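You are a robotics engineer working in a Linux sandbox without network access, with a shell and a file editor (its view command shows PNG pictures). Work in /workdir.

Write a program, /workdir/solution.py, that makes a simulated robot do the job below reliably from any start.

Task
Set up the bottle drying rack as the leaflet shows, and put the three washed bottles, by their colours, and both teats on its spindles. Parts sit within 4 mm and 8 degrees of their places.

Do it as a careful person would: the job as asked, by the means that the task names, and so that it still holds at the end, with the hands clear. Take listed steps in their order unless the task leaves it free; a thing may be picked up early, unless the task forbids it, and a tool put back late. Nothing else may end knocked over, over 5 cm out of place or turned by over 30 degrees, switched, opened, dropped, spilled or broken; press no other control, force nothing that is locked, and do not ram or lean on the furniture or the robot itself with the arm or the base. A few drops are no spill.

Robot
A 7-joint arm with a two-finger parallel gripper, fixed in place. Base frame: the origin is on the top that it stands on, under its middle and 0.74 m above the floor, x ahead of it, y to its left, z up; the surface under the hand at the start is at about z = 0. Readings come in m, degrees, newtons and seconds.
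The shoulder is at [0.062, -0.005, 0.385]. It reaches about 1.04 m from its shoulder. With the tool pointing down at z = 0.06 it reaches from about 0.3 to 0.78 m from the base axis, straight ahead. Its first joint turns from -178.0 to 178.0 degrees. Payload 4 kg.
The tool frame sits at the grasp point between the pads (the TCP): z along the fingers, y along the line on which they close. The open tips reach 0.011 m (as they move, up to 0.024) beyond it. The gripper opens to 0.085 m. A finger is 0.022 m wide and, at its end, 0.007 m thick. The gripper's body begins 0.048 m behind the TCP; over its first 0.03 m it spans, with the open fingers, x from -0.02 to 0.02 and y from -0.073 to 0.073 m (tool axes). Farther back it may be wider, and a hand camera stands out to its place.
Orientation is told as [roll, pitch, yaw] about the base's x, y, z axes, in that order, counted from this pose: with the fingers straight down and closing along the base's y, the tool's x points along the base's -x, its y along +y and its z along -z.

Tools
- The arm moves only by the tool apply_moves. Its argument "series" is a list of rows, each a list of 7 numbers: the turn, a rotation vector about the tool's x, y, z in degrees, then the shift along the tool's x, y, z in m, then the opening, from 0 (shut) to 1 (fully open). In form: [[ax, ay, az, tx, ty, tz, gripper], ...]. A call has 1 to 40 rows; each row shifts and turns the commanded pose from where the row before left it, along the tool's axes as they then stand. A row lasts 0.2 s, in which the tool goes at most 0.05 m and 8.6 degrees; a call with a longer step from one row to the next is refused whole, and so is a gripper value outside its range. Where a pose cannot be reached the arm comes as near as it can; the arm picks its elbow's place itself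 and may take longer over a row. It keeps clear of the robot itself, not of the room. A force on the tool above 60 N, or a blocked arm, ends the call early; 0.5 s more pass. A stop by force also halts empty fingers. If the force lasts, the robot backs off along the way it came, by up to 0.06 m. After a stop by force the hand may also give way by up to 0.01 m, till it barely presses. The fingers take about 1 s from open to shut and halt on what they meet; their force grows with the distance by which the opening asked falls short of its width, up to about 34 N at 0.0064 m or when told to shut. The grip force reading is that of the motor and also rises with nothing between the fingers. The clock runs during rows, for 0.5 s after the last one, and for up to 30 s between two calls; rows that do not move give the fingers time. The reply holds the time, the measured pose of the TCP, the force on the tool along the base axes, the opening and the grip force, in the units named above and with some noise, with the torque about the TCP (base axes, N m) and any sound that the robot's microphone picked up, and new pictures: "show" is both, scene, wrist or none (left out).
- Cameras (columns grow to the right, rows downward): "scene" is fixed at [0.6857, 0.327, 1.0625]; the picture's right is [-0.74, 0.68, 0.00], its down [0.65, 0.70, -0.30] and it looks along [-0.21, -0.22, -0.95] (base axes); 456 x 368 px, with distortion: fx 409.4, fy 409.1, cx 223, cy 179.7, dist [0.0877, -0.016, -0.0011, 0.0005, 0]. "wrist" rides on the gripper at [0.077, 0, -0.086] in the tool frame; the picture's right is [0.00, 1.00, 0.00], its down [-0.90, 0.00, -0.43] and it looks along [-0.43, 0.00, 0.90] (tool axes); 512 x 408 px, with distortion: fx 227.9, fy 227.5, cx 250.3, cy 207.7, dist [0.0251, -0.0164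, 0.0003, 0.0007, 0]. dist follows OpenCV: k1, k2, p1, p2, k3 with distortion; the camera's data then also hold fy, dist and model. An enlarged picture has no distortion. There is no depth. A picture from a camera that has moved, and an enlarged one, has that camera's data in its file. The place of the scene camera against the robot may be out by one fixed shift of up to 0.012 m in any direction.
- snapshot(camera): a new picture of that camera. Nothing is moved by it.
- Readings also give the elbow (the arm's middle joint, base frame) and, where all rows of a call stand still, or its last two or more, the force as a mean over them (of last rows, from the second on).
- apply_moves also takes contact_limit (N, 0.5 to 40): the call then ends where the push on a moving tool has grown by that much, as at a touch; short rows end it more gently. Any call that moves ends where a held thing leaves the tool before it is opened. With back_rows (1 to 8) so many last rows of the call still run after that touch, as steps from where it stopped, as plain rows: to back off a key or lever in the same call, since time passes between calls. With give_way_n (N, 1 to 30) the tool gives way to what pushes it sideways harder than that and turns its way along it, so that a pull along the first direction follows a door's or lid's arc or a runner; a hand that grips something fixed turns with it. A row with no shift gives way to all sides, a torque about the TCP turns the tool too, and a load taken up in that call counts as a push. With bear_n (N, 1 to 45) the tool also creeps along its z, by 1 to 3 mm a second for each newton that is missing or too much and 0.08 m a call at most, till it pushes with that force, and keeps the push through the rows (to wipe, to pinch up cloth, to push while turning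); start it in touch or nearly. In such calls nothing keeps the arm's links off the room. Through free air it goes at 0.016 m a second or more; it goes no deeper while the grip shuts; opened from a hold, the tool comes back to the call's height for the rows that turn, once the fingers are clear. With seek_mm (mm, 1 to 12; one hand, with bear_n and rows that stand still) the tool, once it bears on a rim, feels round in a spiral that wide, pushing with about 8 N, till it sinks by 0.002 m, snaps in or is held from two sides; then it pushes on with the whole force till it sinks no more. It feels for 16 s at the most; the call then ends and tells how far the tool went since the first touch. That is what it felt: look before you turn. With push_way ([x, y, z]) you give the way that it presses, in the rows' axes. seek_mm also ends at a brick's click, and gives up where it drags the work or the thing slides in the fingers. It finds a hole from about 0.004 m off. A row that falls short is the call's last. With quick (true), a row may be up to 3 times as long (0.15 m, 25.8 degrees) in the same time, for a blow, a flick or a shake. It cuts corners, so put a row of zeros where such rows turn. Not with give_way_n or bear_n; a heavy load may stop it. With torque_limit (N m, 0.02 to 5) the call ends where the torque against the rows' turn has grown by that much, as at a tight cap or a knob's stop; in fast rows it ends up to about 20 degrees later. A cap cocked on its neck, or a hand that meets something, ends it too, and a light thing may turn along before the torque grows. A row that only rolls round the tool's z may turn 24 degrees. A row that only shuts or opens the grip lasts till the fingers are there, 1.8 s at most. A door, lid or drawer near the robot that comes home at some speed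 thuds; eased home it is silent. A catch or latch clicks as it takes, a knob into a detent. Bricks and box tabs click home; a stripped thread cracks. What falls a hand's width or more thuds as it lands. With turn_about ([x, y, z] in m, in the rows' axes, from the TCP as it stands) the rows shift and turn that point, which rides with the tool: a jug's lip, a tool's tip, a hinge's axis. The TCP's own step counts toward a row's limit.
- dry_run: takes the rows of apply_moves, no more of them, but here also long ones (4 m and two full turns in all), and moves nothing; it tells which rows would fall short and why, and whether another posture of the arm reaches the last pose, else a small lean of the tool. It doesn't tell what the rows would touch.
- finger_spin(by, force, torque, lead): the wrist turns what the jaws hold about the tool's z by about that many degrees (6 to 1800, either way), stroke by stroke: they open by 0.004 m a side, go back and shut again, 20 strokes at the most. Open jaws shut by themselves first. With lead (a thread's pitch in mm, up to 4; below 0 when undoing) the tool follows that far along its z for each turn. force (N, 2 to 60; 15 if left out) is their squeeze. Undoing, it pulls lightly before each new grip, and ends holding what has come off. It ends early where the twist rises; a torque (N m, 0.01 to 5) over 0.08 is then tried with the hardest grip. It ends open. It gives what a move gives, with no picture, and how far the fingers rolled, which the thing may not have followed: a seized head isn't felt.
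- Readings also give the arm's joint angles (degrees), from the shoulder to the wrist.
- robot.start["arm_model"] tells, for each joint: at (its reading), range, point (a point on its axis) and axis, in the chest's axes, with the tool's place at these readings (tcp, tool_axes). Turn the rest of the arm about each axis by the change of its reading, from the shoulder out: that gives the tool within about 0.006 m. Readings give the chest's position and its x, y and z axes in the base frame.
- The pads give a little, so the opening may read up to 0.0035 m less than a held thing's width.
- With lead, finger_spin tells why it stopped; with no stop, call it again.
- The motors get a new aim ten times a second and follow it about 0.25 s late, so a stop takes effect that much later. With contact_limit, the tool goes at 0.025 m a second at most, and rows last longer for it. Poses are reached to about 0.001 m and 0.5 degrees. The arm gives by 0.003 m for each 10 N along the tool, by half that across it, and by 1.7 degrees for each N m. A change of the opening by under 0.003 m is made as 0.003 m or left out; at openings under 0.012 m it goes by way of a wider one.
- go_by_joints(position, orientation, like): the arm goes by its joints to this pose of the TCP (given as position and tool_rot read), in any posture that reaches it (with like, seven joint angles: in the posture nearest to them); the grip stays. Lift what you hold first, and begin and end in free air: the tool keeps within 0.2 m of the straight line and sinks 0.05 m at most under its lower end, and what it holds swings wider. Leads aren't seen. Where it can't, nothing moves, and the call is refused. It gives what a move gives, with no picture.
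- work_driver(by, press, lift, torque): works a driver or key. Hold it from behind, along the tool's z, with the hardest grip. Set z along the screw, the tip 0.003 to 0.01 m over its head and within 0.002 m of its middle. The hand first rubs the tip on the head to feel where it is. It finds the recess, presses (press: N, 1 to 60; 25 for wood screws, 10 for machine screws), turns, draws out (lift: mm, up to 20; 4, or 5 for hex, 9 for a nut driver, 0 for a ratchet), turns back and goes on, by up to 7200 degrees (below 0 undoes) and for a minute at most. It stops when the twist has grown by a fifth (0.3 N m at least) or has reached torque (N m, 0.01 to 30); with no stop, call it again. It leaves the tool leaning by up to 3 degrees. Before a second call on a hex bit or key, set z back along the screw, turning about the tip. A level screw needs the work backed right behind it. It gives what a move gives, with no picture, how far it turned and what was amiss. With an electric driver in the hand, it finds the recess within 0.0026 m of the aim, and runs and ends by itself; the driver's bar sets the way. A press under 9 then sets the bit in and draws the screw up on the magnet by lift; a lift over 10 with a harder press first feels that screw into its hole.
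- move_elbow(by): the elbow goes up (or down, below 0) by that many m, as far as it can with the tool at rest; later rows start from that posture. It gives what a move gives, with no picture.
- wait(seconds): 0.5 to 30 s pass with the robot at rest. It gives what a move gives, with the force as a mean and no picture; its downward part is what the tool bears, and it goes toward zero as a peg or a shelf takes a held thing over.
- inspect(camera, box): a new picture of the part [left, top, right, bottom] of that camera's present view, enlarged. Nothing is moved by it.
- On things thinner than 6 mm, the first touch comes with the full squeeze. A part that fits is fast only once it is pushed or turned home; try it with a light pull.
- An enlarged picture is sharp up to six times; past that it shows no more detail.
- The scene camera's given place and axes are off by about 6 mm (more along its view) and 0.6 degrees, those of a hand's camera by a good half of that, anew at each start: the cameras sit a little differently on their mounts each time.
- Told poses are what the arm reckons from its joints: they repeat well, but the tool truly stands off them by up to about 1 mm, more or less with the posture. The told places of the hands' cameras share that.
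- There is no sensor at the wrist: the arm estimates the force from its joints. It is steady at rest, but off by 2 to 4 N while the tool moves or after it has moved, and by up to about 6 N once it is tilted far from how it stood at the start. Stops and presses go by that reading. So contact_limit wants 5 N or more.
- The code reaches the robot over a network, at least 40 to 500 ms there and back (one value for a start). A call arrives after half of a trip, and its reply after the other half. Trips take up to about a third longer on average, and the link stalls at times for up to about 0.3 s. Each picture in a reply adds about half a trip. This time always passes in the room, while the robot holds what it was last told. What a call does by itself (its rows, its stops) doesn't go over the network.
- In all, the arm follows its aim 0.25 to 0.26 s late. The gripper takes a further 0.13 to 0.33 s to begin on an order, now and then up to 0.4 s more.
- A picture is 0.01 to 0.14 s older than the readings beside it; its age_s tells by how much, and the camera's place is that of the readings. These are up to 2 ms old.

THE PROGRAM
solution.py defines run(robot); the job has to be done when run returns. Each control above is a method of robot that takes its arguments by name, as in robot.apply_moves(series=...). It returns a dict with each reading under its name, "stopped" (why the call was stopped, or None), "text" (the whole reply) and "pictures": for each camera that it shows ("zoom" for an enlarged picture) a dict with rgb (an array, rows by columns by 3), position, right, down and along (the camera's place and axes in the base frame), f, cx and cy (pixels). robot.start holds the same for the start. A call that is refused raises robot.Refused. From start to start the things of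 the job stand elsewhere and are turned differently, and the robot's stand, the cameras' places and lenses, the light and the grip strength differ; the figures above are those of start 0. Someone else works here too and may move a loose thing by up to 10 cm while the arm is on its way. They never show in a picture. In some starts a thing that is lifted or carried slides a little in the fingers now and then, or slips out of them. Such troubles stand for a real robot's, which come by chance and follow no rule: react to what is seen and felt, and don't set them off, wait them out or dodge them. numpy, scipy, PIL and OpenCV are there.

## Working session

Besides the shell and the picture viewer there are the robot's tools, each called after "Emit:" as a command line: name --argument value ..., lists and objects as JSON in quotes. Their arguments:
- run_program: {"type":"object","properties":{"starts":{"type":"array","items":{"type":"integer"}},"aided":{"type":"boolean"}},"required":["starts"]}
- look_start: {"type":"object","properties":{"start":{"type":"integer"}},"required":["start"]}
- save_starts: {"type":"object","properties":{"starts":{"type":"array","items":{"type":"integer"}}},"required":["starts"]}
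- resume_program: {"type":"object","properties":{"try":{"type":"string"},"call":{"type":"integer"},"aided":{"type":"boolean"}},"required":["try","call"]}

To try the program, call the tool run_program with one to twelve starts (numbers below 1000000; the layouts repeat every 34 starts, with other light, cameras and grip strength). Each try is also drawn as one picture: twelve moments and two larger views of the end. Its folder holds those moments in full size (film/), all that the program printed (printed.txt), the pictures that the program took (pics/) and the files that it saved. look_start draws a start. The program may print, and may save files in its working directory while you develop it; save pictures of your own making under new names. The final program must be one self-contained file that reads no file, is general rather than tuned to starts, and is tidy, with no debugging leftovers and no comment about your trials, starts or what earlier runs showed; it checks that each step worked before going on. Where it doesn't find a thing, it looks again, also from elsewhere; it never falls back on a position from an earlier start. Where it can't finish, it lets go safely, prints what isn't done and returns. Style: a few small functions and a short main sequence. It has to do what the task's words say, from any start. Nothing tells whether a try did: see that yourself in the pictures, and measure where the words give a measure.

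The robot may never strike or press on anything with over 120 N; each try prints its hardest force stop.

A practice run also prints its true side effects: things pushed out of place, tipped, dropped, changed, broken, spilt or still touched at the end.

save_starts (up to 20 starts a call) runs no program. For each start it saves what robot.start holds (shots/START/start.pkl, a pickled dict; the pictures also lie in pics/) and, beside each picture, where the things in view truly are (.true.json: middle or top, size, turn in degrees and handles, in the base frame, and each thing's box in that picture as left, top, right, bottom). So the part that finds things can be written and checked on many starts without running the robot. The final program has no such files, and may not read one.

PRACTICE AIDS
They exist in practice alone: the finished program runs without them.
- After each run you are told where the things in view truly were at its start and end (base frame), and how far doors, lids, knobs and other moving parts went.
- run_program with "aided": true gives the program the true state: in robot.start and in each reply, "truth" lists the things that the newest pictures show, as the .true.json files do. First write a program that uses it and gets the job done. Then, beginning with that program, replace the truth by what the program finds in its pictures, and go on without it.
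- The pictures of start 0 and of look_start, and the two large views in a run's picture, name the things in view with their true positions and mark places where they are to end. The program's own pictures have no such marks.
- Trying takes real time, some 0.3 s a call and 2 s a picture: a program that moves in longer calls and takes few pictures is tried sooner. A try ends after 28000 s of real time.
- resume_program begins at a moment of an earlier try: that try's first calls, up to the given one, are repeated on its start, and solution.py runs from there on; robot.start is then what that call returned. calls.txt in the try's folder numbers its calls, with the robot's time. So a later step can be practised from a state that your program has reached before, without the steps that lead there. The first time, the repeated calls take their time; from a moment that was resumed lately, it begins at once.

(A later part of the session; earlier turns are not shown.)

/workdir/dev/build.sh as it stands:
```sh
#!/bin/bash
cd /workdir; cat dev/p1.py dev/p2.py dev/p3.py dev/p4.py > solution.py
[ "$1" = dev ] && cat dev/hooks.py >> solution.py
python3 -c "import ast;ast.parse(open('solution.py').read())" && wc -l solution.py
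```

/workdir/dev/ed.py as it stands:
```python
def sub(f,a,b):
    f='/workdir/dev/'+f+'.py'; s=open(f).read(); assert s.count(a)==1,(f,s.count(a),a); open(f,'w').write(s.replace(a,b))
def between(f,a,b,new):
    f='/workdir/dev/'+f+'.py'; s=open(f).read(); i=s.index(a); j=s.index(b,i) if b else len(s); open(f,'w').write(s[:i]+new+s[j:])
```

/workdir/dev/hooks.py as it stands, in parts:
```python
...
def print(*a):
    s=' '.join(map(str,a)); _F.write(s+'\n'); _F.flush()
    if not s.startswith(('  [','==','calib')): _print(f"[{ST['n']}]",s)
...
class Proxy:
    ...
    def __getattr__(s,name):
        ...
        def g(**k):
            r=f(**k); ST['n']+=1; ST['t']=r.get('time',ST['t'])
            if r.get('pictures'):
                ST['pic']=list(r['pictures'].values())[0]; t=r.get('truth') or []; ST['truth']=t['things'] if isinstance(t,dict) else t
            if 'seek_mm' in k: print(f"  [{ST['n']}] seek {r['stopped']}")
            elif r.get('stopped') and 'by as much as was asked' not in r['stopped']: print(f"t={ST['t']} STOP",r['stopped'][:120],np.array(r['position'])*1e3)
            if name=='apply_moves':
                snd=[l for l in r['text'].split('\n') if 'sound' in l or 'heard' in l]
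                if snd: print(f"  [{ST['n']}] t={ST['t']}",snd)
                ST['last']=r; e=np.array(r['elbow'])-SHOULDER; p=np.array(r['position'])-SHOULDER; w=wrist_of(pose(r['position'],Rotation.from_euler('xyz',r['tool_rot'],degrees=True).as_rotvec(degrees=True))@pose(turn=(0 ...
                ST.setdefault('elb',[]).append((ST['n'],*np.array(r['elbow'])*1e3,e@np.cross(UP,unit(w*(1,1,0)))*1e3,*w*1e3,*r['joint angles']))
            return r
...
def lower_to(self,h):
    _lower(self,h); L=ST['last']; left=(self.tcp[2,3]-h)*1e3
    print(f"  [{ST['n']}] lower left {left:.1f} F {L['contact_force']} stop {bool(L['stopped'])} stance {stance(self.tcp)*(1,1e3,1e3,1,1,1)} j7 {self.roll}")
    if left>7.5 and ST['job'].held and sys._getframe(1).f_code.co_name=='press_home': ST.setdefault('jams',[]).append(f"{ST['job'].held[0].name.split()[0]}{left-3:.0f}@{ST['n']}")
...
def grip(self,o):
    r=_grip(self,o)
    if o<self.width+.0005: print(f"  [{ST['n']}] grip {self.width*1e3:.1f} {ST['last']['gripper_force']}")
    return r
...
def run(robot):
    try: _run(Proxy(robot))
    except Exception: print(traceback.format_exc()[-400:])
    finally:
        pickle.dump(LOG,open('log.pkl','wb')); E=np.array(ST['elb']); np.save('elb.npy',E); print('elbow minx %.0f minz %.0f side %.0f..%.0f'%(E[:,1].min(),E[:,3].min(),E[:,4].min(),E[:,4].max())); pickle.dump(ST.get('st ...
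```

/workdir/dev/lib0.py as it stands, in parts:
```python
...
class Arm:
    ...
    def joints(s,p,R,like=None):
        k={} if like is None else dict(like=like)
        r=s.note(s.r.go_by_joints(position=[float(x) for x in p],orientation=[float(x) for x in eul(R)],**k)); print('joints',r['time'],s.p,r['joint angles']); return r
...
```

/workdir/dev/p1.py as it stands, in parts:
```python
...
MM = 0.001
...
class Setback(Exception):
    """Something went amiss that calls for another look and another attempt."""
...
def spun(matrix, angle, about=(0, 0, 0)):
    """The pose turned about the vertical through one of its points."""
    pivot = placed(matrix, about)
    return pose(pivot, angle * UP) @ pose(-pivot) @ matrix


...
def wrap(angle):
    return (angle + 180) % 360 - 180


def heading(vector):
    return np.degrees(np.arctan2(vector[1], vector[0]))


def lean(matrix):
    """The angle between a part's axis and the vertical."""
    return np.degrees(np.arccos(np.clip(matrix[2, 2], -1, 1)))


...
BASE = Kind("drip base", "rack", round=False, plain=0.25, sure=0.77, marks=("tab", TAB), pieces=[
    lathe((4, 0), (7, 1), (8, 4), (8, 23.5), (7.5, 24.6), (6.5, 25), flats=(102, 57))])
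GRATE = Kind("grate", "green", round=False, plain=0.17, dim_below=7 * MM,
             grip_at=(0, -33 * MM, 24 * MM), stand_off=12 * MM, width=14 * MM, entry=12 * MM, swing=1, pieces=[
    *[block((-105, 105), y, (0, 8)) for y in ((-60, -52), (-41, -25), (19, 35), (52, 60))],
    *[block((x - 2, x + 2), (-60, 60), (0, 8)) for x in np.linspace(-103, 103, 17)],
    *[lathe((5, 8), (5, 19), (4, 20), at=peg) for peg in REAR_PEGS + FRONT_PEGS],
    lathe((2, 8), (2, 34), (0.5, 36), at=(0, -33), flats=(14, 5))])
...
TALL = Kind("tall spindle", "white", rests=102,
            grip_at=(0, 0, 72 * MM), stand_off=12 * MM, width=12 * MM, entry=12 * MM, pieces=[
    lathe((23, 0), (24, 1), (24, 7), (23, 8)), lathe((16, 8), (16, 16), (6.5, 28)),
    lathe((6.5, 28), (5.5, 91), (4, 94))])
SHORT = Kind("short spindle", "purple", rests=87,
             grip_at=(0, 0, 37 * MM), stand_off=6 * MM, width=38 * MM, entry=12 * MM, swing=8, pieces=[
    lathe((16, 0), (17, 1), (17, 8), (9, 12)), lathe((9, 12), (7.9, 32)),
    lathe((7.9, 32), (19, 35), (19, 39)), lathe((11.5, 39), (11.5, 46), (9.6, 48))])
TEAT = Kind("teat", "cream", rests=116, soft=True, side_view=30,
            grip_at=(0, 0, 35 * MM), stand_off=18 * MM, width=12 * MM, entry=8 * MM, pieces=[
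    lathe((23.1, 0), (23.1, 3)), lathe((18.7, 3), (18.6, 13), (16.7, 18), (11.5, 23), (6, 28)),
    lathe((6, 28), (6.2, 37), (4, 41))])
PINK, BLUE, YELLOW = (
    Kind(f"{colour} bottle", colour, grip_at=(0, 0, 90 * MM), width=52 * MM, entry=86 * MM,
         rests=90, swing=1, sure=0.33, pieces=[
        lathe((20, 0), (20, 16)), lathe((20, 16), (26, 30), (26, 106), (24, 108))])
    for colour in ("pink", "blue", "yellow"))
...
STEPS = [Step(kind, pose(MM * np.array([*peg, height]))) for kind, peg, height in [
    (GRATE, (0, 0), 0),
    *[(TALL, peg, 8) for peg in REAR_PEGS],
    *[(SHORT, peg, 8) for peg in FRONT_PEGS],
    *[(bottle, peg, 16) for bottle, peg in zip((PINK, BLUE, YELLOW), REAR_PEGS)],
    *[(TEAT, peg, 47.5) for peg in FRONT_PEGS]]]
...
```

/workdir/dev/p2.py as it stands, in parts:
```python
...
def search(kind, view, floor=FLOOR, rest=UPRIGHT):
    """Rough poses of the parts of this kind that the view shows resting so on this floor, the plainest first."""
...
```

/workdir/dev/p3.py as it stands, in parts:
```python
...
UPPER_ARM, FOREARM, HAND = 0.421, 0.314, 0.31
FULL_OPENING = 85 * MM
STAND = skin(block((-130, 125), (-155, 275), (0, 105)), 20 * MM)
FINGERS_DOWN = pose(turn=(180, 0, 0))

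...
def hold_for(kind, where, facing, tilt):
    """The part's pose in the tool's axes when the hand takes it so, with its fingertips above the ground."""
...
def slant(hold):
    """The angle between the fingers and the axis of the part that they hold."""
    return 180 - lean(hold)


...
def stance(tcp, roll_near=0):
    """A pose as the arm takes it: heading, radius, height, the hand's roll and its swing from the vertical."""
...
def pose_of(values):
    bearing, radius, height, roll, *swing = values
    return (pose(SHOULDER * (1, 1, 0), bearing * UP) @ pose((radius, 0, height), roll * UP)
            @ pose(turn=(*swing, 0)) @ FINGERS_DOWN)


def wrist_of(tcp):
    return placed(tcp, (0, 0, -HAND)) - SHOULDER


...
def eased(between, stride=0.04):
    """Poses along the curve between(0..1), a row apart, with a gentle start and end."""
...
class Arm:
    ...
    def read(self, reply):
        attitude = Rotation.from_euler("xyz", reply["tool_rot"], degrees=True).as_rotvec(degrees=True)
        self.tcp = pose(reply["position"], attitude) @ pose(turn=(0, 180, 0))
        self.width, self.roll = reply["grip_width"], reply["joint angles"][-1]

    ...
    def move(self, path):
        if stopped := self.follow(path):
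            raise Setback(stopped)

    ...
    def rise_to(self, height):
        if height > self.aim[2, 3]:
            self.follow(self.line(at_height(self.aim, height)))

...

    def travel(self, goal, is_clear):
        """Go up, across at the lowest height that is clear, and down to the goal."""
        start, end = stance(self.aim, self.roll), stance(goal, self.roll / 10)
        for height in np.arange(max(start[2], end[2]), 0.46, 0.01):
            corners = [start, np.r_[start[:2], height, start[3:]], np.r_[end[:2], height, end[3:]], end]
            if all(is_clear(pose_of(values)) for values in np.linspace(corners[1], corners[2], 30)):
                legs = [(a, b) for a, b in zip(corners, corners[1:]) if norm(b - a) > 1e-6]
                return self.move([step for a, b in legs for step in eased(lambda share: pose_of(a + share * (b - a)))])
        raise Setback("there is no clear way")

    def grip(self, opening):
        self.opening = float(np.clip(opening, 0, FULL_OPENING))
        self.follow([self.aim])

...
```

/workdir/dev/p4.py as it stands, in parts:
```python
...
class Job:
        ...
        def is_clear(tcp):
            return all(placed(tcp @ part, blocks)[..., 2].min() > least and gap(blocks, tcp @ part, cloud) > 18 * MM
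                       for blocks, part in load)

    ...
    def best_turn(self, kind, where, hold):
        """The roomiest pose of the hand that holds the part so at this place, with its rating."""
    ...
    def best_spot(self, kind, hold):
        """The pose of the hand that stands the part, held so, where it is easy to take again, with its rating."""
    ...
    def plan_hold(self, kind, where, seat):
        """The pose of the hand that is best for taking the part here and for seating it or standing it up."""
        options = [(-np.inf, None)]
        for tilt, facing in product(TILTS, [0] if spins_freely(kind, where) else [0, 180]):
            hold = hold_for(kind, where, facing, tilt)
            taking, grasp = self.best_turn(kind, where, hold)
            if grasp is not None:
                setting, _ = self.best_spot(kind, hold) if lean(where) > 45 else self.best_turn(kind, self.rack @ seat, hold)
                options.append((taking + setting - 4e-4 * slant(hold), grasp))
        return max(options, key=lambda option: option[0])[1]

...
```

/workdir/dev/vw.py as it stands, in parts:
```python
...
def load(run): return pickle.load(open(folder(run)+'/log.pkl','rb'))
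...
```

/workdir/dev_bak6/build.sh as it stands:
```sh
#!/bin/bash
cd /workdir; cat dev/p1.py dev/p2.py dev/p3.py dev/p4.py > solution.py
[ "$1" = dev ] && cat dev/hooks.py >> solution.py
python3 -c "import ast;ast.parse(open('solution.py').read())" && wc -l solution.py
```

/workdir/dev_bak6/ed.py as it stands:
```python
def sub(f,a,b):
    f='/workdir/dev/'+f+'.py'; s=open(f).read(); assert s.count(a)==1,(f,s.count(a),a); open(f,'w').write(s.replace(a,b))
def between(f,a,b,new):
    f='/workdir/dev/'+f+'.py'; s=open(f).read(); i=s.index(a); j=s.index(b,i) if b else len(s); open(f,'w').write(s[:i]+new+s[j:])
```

Emit:
resume_program --try "036_start106" --call 22 --aided true

```text
start 106: the program ran to its end; ended at 98 s after 17 calls; force stops 0; side effects: none; picture: runs/037_start106/film.png
truly, at the start (base frame, m): white drip base middle [0.407, -0.258, 0.013], turned 0.0 degrees; green rack grate middle [0.089, -0.26, 0.022], turned 90.0 degrees; tall white spindle middle [0.584, -0.336, 0.051], turned 0.0 degrees; tall white spindle middle [0.584, -0.26, 0.051], turned 0.0 degrees; tall white spindle middle [0.584, -0.184, 0.051], turned 0.0 degrees; short purple spindle middle [0.205, -0.346, 0.028], turned 0.0 degrees; short purple spindle middle [0.205, -0.292, 0.028], turned 0.0 degrees; washed pink bottle middle [0.775, -0.375, 0.054], turned 115.0 degrees; washed blue bottle middle [0.677, -0.184, 0.058], turned 0.0 degrees; washed yellow bottle middle [0.677, -0.336, 0.058], turned 0.0 degrees; washed silicone teat middle [0.205, -0.236, 0.025], turned 0.0 degrees; washed silicone teat middle [0.205, -0.176, 0.025], turned 0.0 degrees; washed bottle tray middle [0.632, -0.26, 0.007], turned 0.0 degrees; bottle rack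 leaflet middle [0.465, 0.014, 0.133], turned 7.0 degrees; grate tray middle [0.133, -0.26, 0.007], turned 0.0 degrees
truly, at the end (base frame, m): white drip base middle [0.407, -0.258, 0.013], turned 0.0 degrees; green rack grate middle [0.089, -0.26, 0.022], turned 90.0 degrees; tall white spindle middle [0.584, -0.336, 0.051], turned 0.0 degrees; tall white spindle middle [0.584, -0.26, 0.051], turned 0.0 degrees; tall white spindle middle [0.584, -0.184, 0.051], turned 0.0 degrees; short purple spindle middle [0.205, -0.346, 0.028], turned 0.0 degrees; short purple spindle middle [0.205, -0.292, 0.028], turned 0.0 degrees; washed pink bottle middle [0.775, -0.375, 0.054], turned 115.0 degrees; washed blue bottle middle [0.677, -0.184, 0.058], turned 0.0 degrees; washed yellow bottle middle [0.677, -0.336, 0.058], turned 0.0 degrees; washed silicone teat middle [0.205, -0.236, 0.025], turned 0.0 degrees; washed silicone teat middle [0.205, -0.176, 0.025], turned 0.0 degrees; grate tray middle [0.133, -0.26, 0.007], turned 0.0 degrees; bottle rack leaflet middle [0.465, 0.014, 0.133], turned 7.0 degrees; washed bottle tray middle [0.632, -0.26, 0.007], turned 0.0 degrees
start 45.7 [-129.   52.  -86.  133. -113.  -64.   71.] [-156. -249.  647.] [ 115.7 -289.3  199.7] [0.3, 4.2, 68.2] None
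elbow 48.9 [ -93.   19.  -20.  134. -159.  -27.  123.] [  48. -136.  783.] [ 115.6 -289.1  199.8] [0.3, 4.2, 68.2] None
time: 48.9
position: [0.1156, -0.2891, 0.1998]
tool_rot: [0.3, 4.2, 68.2]
contact_force: [1.2, 0.7, -1.7]
ft_torque: [-0.11, 0.2, -0.01]
grip_width: 0.0851
gripper_force: 0.2
joint angles: [-92.6, 19.2, -19.9, 133.6, -158.9, -26.7, 123.3]
elbow: [0.0481, -0.136, 0.783]
out of reach, approached as far as the arm can: row 1
chest position: [0.0, 0.0, 0.3849]
chest axes: [[1.0, 0.0, 0.0], [0.0, 1.0, 0.0], [0.0, 0.0, 1.0]]
hardest press of base, trunk or arm so far: 67 N
stops so far: 1
risen 54.5 [-171.   12. -105.  106. -165.  -74.  130.] [-19.   1. 798.] [ 115.4 -289.3  420.1] [0.4, 4.2, 68.2] None
joints 65.6 [-46.  19.  -2.  80.   0.  80.  -0.] [ 152. -105.  782.] [ 378.6 -318.1  419.7] [-0.2, 0.1, 135.0] None
time: 65.6
position: [0.3786, -0.3181, 0.4197]
tool_rot: [-0.2, 0.1, 135.0]
contact_force: [0.7, 1.2, -1.3]
ft_torque: [-0.13, 0.15, -0.01]
grip_width: 0.0851
gripper_force: 0.1
joint angles: [-46.5, 19.4, -1.9, 80.2, 0.5, 80.3, -0.3]
elbow: [0.1518, -0.105, 0.7821]
chest position: [0.0, 0.0, 0.3849]
chest axes: [[1.0, 0.0, 0.0], [0.0, 1.0, 0.0], [0.0, 0.0, 1.0]]
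hardest press of base, trunk or ar
roll 73.9 [ -45.   25.   20.  122.  -14.   36. -120.] [ 181. -130.  766.] [ 233.2 -303.6  200.6] [0.1, 0.1, -14.8] None
elbow 75.0 [ -45.   25.   20.  122.  -14.   36. -120.] [ 181. -130.  766.] [ 233.2 -303.6  200.5] [0.1, 0.1, -14.8] None
[ 0.  -0.2  0.3] time: 75.0
roll 86.0 [-99.  36. -55. 120.  43.  45.  92.] [  15. -240.  728.] [ 234.4 -302.8  201. ] [0.1, -0.1, -105.3] None
elbow 88.0 [-79.  27. -25. 121.  19.  36. 116.] [  89. -184.  762.] [ 234.3 -303.5  200.5] [0.1, -0.2, -105.3] None
[-0.7 -0.4  0.5] time: 88.0
roll 92.1 [-90.  30. -40. 120.  31.  40. 158.] [  54. -210.  750.] [ 234.7 -303.2  200.4] [-0.2, 0.0, -50.3] None
elbow 93.8 [-75.  26. -20. 121.  15.  36. 174.] [ 100. -177.  765.] [ 234.7 -303.3  200.5] [-0.2, 0.0, -50.3] None
[-0.3 -0.2  0.5] time: 93.8
roll 96.8 [-75.  26. -20. 121.  15.  36. 154.] [ 100. -177.  764.] [ 234.4 -303.3  200.3] [-0.2, 0.0, -70.2] None
elbow 97.9 [-75.  26. -20. 121.  15.  36. 154.] [ 100. -177.  764.] [ 234.4 -303.3  200.3] [-0.2, -0.1, -70.2] None
[-0.6 -0.2  0.3] time: 97.9
```

```bash
cd /workdir && cat > /tmp/q.py <<'E'
import pickle,types
exec(''.join(open(f'/workdir/dev/p{i}.py').read() for i in (1,2,3,4)))
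np.set_printoptions(precision=3,suppress=True,linewidth=200)
BY={k.name:k for k in (BASE,GRATE,TALL,SHORT,TEAT,PINK,BLUE,YELLOW)}
def job(run,n):
    d=pickle.load(open(f'/workdir/runs/{run}/states.pkl','rb'))[n]
    j=Job.__new__(Job); j.done=[STEPS[i] for i in d['done']]; j.todo=[s for s in STEPS if s not in j.done]; j.loose={BY[k]:v for k,v in d['loose'].items()}; j.leaflet=d['leaflet']; j.rack=d['rack']; j.held=None; j.spots=[(BY[k],w) for k,w in d['spots']]
    return j
if __name__=='__main__':
  j=job('036_start106',13); g=j.loose[GRATE][0]; print(g[:3,3],heading(g[:3,0]))
  for where in (g,spun(g,180)):
    for tilt,facing in product(TILTS,[0,180]):
        hold=hold_for(GRATE,where,facing,tilt); a,grasp=j.best_turn(GRATE,where,hold); b,goal=j.best_turn(GRATE,j.rack,hold)
        if grasp is not None: print(tilt,facing,round(a,4),round(b,4),round(a+b-4e-4*slant(hold),4),stance(grasp),wrist_of(grasp), None if goal is None else stance(goal)[3].round())
    print()
E
python3 /tmp/q.py
```

```text
[ 0.043 -0.302  0.002] -7.045909916739065e-17
0 0 -0.0093 -0.006 -0.0153 [-92.971   0.335   0.038  92.971  -0.      0.   ] [-0.017 -0.335 -0.037] 39.0
0 180 -0.0092 -0.0083 -0.0175 [-92.971   0.335   0.038 -87.029  -0.     -0.   ] [-0.017 -0.335 -0.037] -141.0
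10 0 -0.0121 -0.0005 -0.0166 [-93.326   0.335   0.04   93.326  -0.    -10.   ] [-0.073 -0.335 -0.04 ] 39.0
10 180 -0.0065 -0.0061 -0.0165 [-92.615   0.335   0.04  -87.385  -0.    -10.   ] [ 0.039 -0.335 -0.04 ] -141.0
-10 0 -0.0065 -0.0057 -0.0162 [-92.615   0.335   0.04   92.615  -0.     10.   ] [ 0.039 -0.335 -0.04 ] 39.0
-10 180 -0.012 -0.0045 -0.0205 [-93.326   0.335   0.04  -86.674  -0.     10.   ] [-0.073 -0.335 -0.04 ] -141.0
18 0 -0.0143 0.0009 -0.0206 [-93.603   0.335   0.041  93.603  -0.    -18.   ] [-0.117 -0.335 -0.049] 39.0
18 180 -0.0043 -0.0057 -0.0171 [-92.337   0.335   0.041 -87.663  -0.    -18.   ] [ 0.082 -0.335 -0.049] -141.0
-18 0 -0.0043 -0.0063 -0.0178 [-92.337   0.335   0.041  92.337  -0.     18.   ] [ 0.082 -0.335 -0.049] 39.0
-18 180 -0.0142 -0.0041 -0.0255 [-93.603   0.335   0.041 -86.397  -0.     18.   ] [-0.117 -0.335 -0.049] -141.0
26 0 -0.0164 -0.0011 -0.0278 [-93.868   0.336   0.042  93.868  -0.    -26.   ] [-0.159 -0.335 -0.065] 39.0
26 180 -0.0022 -0.0046 -0.0172 [-92.072   0.335   0.042 -87.928  -0.    -26.   ] [ 0.124 -0.335 -0.065] -141.0
-26 0 -0.0025 -0.0063 -0.0192 [-92.072   0.335   0.042  92.072  -0.     26.   ] [ 0.124 -0.335 -0.065] 39.0
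-26 180 -0.0163 -0.0071 -0.0338 [-93.868   0.336   0.042 -86.132  -0.     26.   ] [-0.159 -0.335 -0.065] -141.0
34 0 -0.0183 -0.0022 -0.0341 [-94.115   0.336   0.042  94.115  -0.    -34.   ] [-0.197 -0.335 -0.086] 40.0
34 180 -0.0003 -0.0019 -0.0157 [-91.824   0.335   0.042 -88.176  -0.    -34.   ] [ 0.163 -0.335 -0.086] -141.0
42 0 -0.0201 -0.0031 -0.0401 [-94.339   0.336   0.043  94.339  -0.    -42.   ] [-0.233 -0.335 -0.112] 40.0
42 180 0.0015 0.0 -0.0153 [-91.599   0.335   0.043 -88.401  -0.    -42.   ] [ 0.198 -0.335 -0.112] -142.0
50 0 -0.0217 -0.0049 -0.0466 [-94.537   0.336   0.043  94.537  -0.    -50.   ] [-0.264 -0.335 -0.142] 40.0
50 180 0.003 0.0008 -0.0162 [-91.4     0.335   0.043 -88.6    -0.    -50.   ] [ 0.229 -0.335 -0.142] -142.0

0 0 -0.0108 -0.006 -0.0168 [-93.698   0.269   0.038 -86.302  -0.     -0.   ] [-0.017 -0.269 -0.037] 39.0
0 180 -0.0108 -0.0083 -0.0191 [-93.698   0.269   0.038  93.698  -0.     -0.   ] [-0.017 -0.269 -0.037] -141.0
10 0 -0.0079 -0.0005 -0.0124 [-93.256   0.269   0.04  -86.744  -0.    -10.   ] [ 0.039 -0.269 -0.04 ] 39.0
10 180 -0.0132 -0.0061 -0.0232 [-94.14   0.27   0.04  94.14  -0.   -10.  ] [-0.073 -0.269 -0.04 ] -141.0
-10 0 -0.0131 -0.0057 -0.0228 [-94.14   0.27   0.04 -85.86  -0.    10.  ] [-0.073 -0.269 -0.04 ] 39.0
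-10 180 -0.0079 -0.0045 -0.0164 [-93.256   0.269   0.04   93.256  -0.     10.   ] [ 0.039 -0.269 -0.04 ] -141.0
18 0 -0.0052 0.0009 -0.0115 [-92.91    0.269   0.041 -87.09   -0.    -18.   ] [ 0.082 -0.269 -0.049] 39.0
18 180 -0.0146 -0.0057 -0.0275 [-94.485   0.27    0.041  94.485  -0.    -18.   ] [-0.117 -0.269 -0.049] -141.0
-18 0 -0.0146 -0.0063 -0.028 [-94.485   0.27    0.041 -85.515  -0.     18.   ] [-0.117 -0.269 -0.049] 39.0
-18 180 -0.0053 -0.0041 -0.0166 [-92.91    0.269   0.041  92.91   -0.     18.   ] [ 0.082 -0.269 -0.049] -141.0
26 0 -0.0024 -0.0011 -0.0139 [-92.58    0.269   0.042 -87.42   -0.    -26.   ] [ 0.124 -0.269 -0.065] 39.0
26 180 -0.0164 -0.0046 -0.0314 [-94.813   0.27    0.042  94.813  -0.    -26.   ] [-0.159 -0.269 -0.065] -141.0
-26 0 -0.0163 -0.0063 -0.0329 [-94.813   0.27    0.042 -85.187  -0.     26.   ] [-0.159 -0.269 -0.065] 39.0
-26 180 -0.0027 -0.0071 -0.0203 [-92.58    0.269   0.042  92.58   -0.     26.   ] [ 0.124 -0.269 -0.065] -141.0
34 0 -0.0003 -0.0022 -0.0161 [-92.272   0.269   0.042 -87.728  -0.    -34.   ] [ 0.163 -0.269 -0.086] 40.0
34 180 -0.0183 -0.0019 -0.0338 [-95.12    0.27    0.042  95.12   -0.    -34.   ] [-0.197 -0.269 -0.086] -141.0
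42 0 0.0015 -0.0031 -0.0185 [-91.991   0.269   0.043 -88.009  -0.    -42.   ] [ 0.198 -0.269 -0.112] 40.0
42 180 -0.0201 0.0 -0.0369 [-95.399   0.27    0.043  95.399  -0.    -42.   ] [-0.233 -0.269 -0.112] -142.0
50 0 0.003 -0.0049 -0.0219 [-91.744   0.269   0.043 -88.256  -0.    -50.   ] [ 0.229 -0.269 -0.142] 40.0
50 180 -0.0217 0.0008 -0.041 [-95.644   0.27    0.043  95.644  -0.    -50.   ] [-0.264 -0.269 -0.142] -142.0
```

```bash
cd /workdir && python3 - <<'E'
import pickle,numpy as np
J=np.array([pickle.load(open(f'shots/{s}/start.pkl','rb'))['joint angles'] for s in range(34)]); print(J.min(0),J.max(0))
E
sed -n '/== teat/,$p' runs/036_start127/dev.txt | grep -v "measure_seated [tgpby][arilu][laneu]" | cut -c1-175 | head -64
```

```text
[ -81.5   20.4  -65.    77.5  -30.4   50.1 -147.1] [ 97.7  48.6  53.4 112.5  44.6  79.2 144.1]
== teat t=414.1 call 235
  [238] measure_loose teat          sup 1.00 moved [-0.3 -0.3  1.9] err [-1.2 -0.1 -0.6] lean 0.0/0
  [239] grip 25.6 0.0
  [241] measure_loose teat          sup 1.00 moved [0.1 0.6 0.6] err [-1.2  0.5  0. ] lean 0.0/0
  [243] lower left 0.2 F [0.4, 1.4, 1.3] stop False stance [-50.6 304.7  57.7  -0.4   0.1   0. ] j7 -17.9
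  [244] grip 9.2 16.4
  [246] measure_rack  drip base     sup 0.96 moved [-0.8  4.1  0.3] err [-1.3  0.4 -0.2] lean 0.2/0 yaw 0.6
  [248] measure_rack  grate         sup 0.93 moved [-0.7 -1.1 -0.5] err [-1.3  0.4 -0.5] lean 0.2/0 yaw 0.6
  [249] measure_held  teat          sup 0.71 moved [ 1.2 -1.  -0.2] err [-0.6  1.  -0.2] lean 0.1/0
  [251] settle 2 miss(tool) [-0.2 -0.4  0.7]
  [252] lower left 11.8 F [-0.1, 2.5, 1.2] stop True stance [-42.4 424.  121.5 -22.5   0.2   0. ] j7 -33.0
  [254] lower left 10.5 F [-0.8, 0.0, 0.6] stop True stance [-42.5 424.9 120.2 -22.9  -0.   -0.4] j7 -32.6
  [256] measure_rack  grate         sup 0.95 moved [ 0.1 -0.2 -0.4] err [-1.2  0.1 -0.4] lean 0.1/0 yaw 0.6
  [257] measure_held  teat          sup 0.79 moved [ 0.4  2.1 -0.1] err [-0.3  2.2 -1.2] lean 0.3/4
  [slide teat [ 0.4 -0.6 -1.1] tilt 4 fit err [-0.3  2.2 -1.2] lean 0.3/4 0.79
  [259] settle 2 miss(tool) [ 0.2 -0.5  0. ]
  [260] lower left 10.4 F [0.6, 1.1, 0.0] stop True stance [-42.6 424.8 120.3 -22.3   0.3   0. ] j7 -31.1
  [262] lower left 10.2 F [0.7, 2.0, 1.3] stop True stance [-42.6 425.4 120.1 -22.    0.5  -0.5] j7 -30.1
  [264] measure_rack  grate         sup 0.95 moved [ 0.2  0.  -0.4] err [-1.   0.2 -0.4] lean 0.1/0 yaw 0.6
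  [265] measure_held  teat          sup 0.88 moved [-0.2 -0.4 -0.1] err [-1.   1.9 -1.6] lean 0.6/2
  [266] settle 1 miss(tool) [ 0.1 -0.4  0.4]
  [267] lower left 10.1 F [-1.5, 1.7, 1.6] stop True stance [-42.4 424.1 120.1 -22.7  -0.1  -0.5] j7 -30.9
  [269] lower left 10.0 F [-0.7, 1.9, 0.2] stop True stance [-42.4 424.1 120.  -22.5   0.4  -0.5] j7 -29.4
  [271] measure_rack  grate         sup 0.94 moved [-0.2  0.  -0.2] err [-1.2  0.2 -0.2] lean 0.1/0 yaw 0.6
  [272] measure_held  teat          sup 0.89 moved [ 0.2 -0.9  0.3] err [-0.4  0.5 -1. ] lean 0.4/1
  [273] settle 1 miss(tool) [-0.4  0.   0.5]
  [274] lower left 10.4 F [-0.3, 1.6, 0.7] stop True stance [-42.5 425.7 120.2 -22.5  -0.4   0. ] j7 -29.4
  [276] lower left 10.3 F [-1.0, 2.5, 1.0] stop True stance [-42.6 426.  120.1 -22.4  -0.5  -0.1] j7 -28.7
Setback: the teat does not go home
  [277] grip 8.8 15.8
  [279] lower left 14.6 F [0.5, 1.4, 1.2] stop True stance [-24.6 629.1  55.5   2.2   0.1   0.2] j7 -6.7
  [280] grip 25.9 0.1
  [282] grip 40.0 0.0
  [284] grip 85.1 0.1
  [286] measure_rack  drip base     sup 0.98 moved [ 1.5  0.3 -0.3] err [-0.4 -0.6 -0.8] lean 0.1/0 yaw 0.6
  [287] measure_rack  drip base     sup 0.98 moved [ 0.1 -0.3 -0.1] err [-0.3 -0.8 -0.6] lean 0.1/0 yaw 0.6
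  [289] measure_rack  grate         sup 0.70 moved [-0.8 -0.8 -0.9] err [-0.4 -0.6 -0.9] lean 0.1/0 yaw 0.6
  [290] measure_seated short spindle sup 0.88 moved [ 0.3  0.1 -0.3] err [-0.2 -1.2 -0.3] lean 0.0/0
  [291] measure_rack  grate         sup 0.76 moved [ 0.   0.1 -0.9] err [-0.3 -0.5 -0.9] lean 0.0/0 yaw 0.5
  [292] measure_seated short spindle sup 0.99 moved [-0.8 -0.9  0. ] err [-0.1 -0.3  0. ] lean 1.2/0
  [293] measure_rack  grate         sup 0.76 moved [-0.   0.  -0.9] err [-0.3 -0.5 -0.9] lean 0.0/0 yaw 0.6
  [295] measure_rack  grate         sup 0.75 moved [ 0.  -0.1 -0.9] err [-0.3 -0.5 -0.9] lean 0.0/0 yaw 0.6
  [297] measure_rack  grate         sup 0.74 moved [ 0.  -0.  -0.8] err [-0.3 -0.6 -0.8] lean 0.0/0 yaw 0.5
  [298] measure_seated yellow bottle sup 1.00 moved [-0.7 -0.5 -1.7] err [-1.1  1.  -1.8] lean 1.0/0
== teat t=526.2 call 298
  [301] measure_loose teat          sup 1.00 moved [-0.1 -0.8  2.4] err [-1.3 -0.7 -0.1] lean 0.0/0
  [302] grip 25.9 0.1
  [304] measure_loose teat          sup 1.00 moved [0.3 0.3 1.3] err [-1.1 -0.4  1.2] lean 0.1/0
  [306] lower left 0.9 F [0.7, 2.1, 0.6] stop False stance [-24.7 629.2  59.6  -4.3   0.1   0.1] j7 -11.9
  [307] grip 9.2 13.3
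  [309] measure_rack  drip base     sup 0.89 moved [-0.1  2.  -0.1] err [-1.1  0.5 -0.6] lean 0.0/0 yaw 0.6
  [311] measure_rack  grate         sup 0.93 moved [-0.6 -1.3 -0.4] err [-1.   0.1 -0.4] lean 0.0/0 yaw 0.6
  [312] measure_held  teat          sup 0.95 moved [ 0.7 -1.1 -0.4] err [-0.8  0.2  1. ] lean 0.4/0
  [316] settle 4 miss(tool) [ 0.1 -0.6  0.2]
  [317] lower left 11.9 F [-0.4, 0.0, 0.6] stop True stance [-42.3 425.3 123.9 -30.2   0.5   0.2] j7 -32.8
  [319] lower left 3.8 F [-0.8, 1.1, 2.5] stop True stance [-42.2 425.  115.8 -30.2   0.2   0.3] j7 -32.3
  [320] grip 25.9 0.1
  [322] measure_rack  grate         sup 0.94 moved [-0.2  0.2 -0.2] err [-1.2  0.3 -0.2] lean 0.1/0 yaw 0.6
  [323] grip 85.1 0.1
  [325] measure_rack  drip base     sup 0.97 moved [ 1.7 -0.2  0.1] err [-0.2 -0.9 -0.4] lean 0.1/0 yaw 0.5
  [326] measure_rack  grate         sup 0.74 moved [-0.9 -0.5 -0.7] err [-0.4 -0.5 -0.7] lean 0.1/0 yaw 0.5
  [327] measure_seated teat          sup 1.00 moved [0.3 0.9 1.1] err [ 0.9 -1.3  1.2] lean 0.2/0
== teat t=582.8 call 327
  [330] measure_loose teat          sup 1.00 moved [-0.7  0.1  2. ] err [-1.7 -0.5 -0.5] lean 0.0/0
```

```bash
cd /workdir && python3 - <<'E'
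import sys; sys.path.insert(0,'dev')
from ed import *
sub('p3','self.width, self.roll = reply["grip_width"], reply["joint angles"][-1]','self.width, self.joints = reply["grip_width"], reply["joint angles"]')
between('p3','    def travel(self, goal, is_clear):','    def grip(self, opening):','''    def untwist(self):
        """If the arm has wound itself up, bring it back to its plain posture high over the table."""
        if self.joints[1] < 0 or abs(self.joints[2]) > 90 or abs(self.joints[4]) > 100:
            self.rise_to(HIGHEST)
            bearing = float(np.clip(stance(self.aim)[0], -60, 60))
            place = pose_of([bearing, 0.45, HIGHEST, 0, 0, 0])[:3, 3]
            self.read(self.robot.go_by_joints(position=place.tolist(), orientation=[0, 0, wrap(bearing + 180)],
                                              like=[bearing, 20, 0, 80, 0, 80, 0]))
            self.aim = self.tcp

    def sweep(self, corners):
        """Go from stance to stance, and bring the elbow back up, which swings aside as the hand rolls."""
        legs = [(a, b) for a, b in zip(corners, corners[1:]) if norm(b - a) > 1e-6]
        self.move([step for a, b in legs for step in eased(lambda share: pose_of(a + share * (b - a)))])
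        if abs(self.joints[2]) > 35:
            self.read(self.robot.move_elbow(by=0.3))

    def travel(self, goal, is_clear):
        """Go up, across at the lowest height that is clear, and down to the goal."""
        self.untwist()
        start, end = stance(self.aim, self.joints[6]), stance(goal, self.joints[6] / 10)
        for height in np.arange(max(start[2], end[2]), HIGHEST + 0.02, 0.01):
            corners = [start, np.r_[start[:2], height, start[3:]], np.r_[end[:2], height, end[3:]], end]
            if all(is_clear(pose_of(values)) for values in np.linspace(corners[1], corners[2], 30)):
                return self.sweep(corners)
        raise Setback("there is no clear way")

''')
sub('p3','FULL_OPENING = 85 * MM\n','FULL_OPENING = 85 * MM\nHIGHEST = 0.44    # the TCP clears everything on the table from this height on, whatever it carries\n')
sub('p4',"""                setting, _ = self.best_spot(kind, hold) if lean(where) > 45 else self.best_turn(kind, self.rack @ seat, hold)
                options.append((taking + setting - 4e-4 * slant(hold), grasp))""",
"""                setting, _ = (self.best_spot(kind, hold) if lean(where) > 45
                              else self.best_turn(kind, self.rack @ seat, hold))
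                options.append((taking + setting - (4e-4 if kind.round else 7e-4) * slant(hold), grasp))""")
E
sed -i 's/j7 {self.roll}/j {np.round(self.joints)}/' dev/hooks.py
python3 - <<'E'
s=open('/workdir/dev/hooks.py').read()
s=s.replace("""            if name=='apply_moves':""","""            m=re.search(r'so far: (\\d+) N',r.get('text',''))
            if m: ST['press']=int(m[1])
            if name=='go_by_joints': print('untwist from',ST['elb'][-1][8:])
            if name in('apply_moves','move_elbow'):""")
s=s.replace("print('end t',ST['t'],","print('end t',ST['t'],'press',ST.get('press'),")
open('/workdir/dev/hooks.py','w').write(s)
E
grep -n "\.roll" dev/p*.py dev/hooks.py; bash dev/build.sh dev
```

```text
dev/p2.py:23:    pairs = counts * np.roll(counts, -np.round(TABLE_TINT / step).astype(int), (0, 1))
dev/p2.py:92:    second = np.roll(first, -1)
1244 solution.py
```

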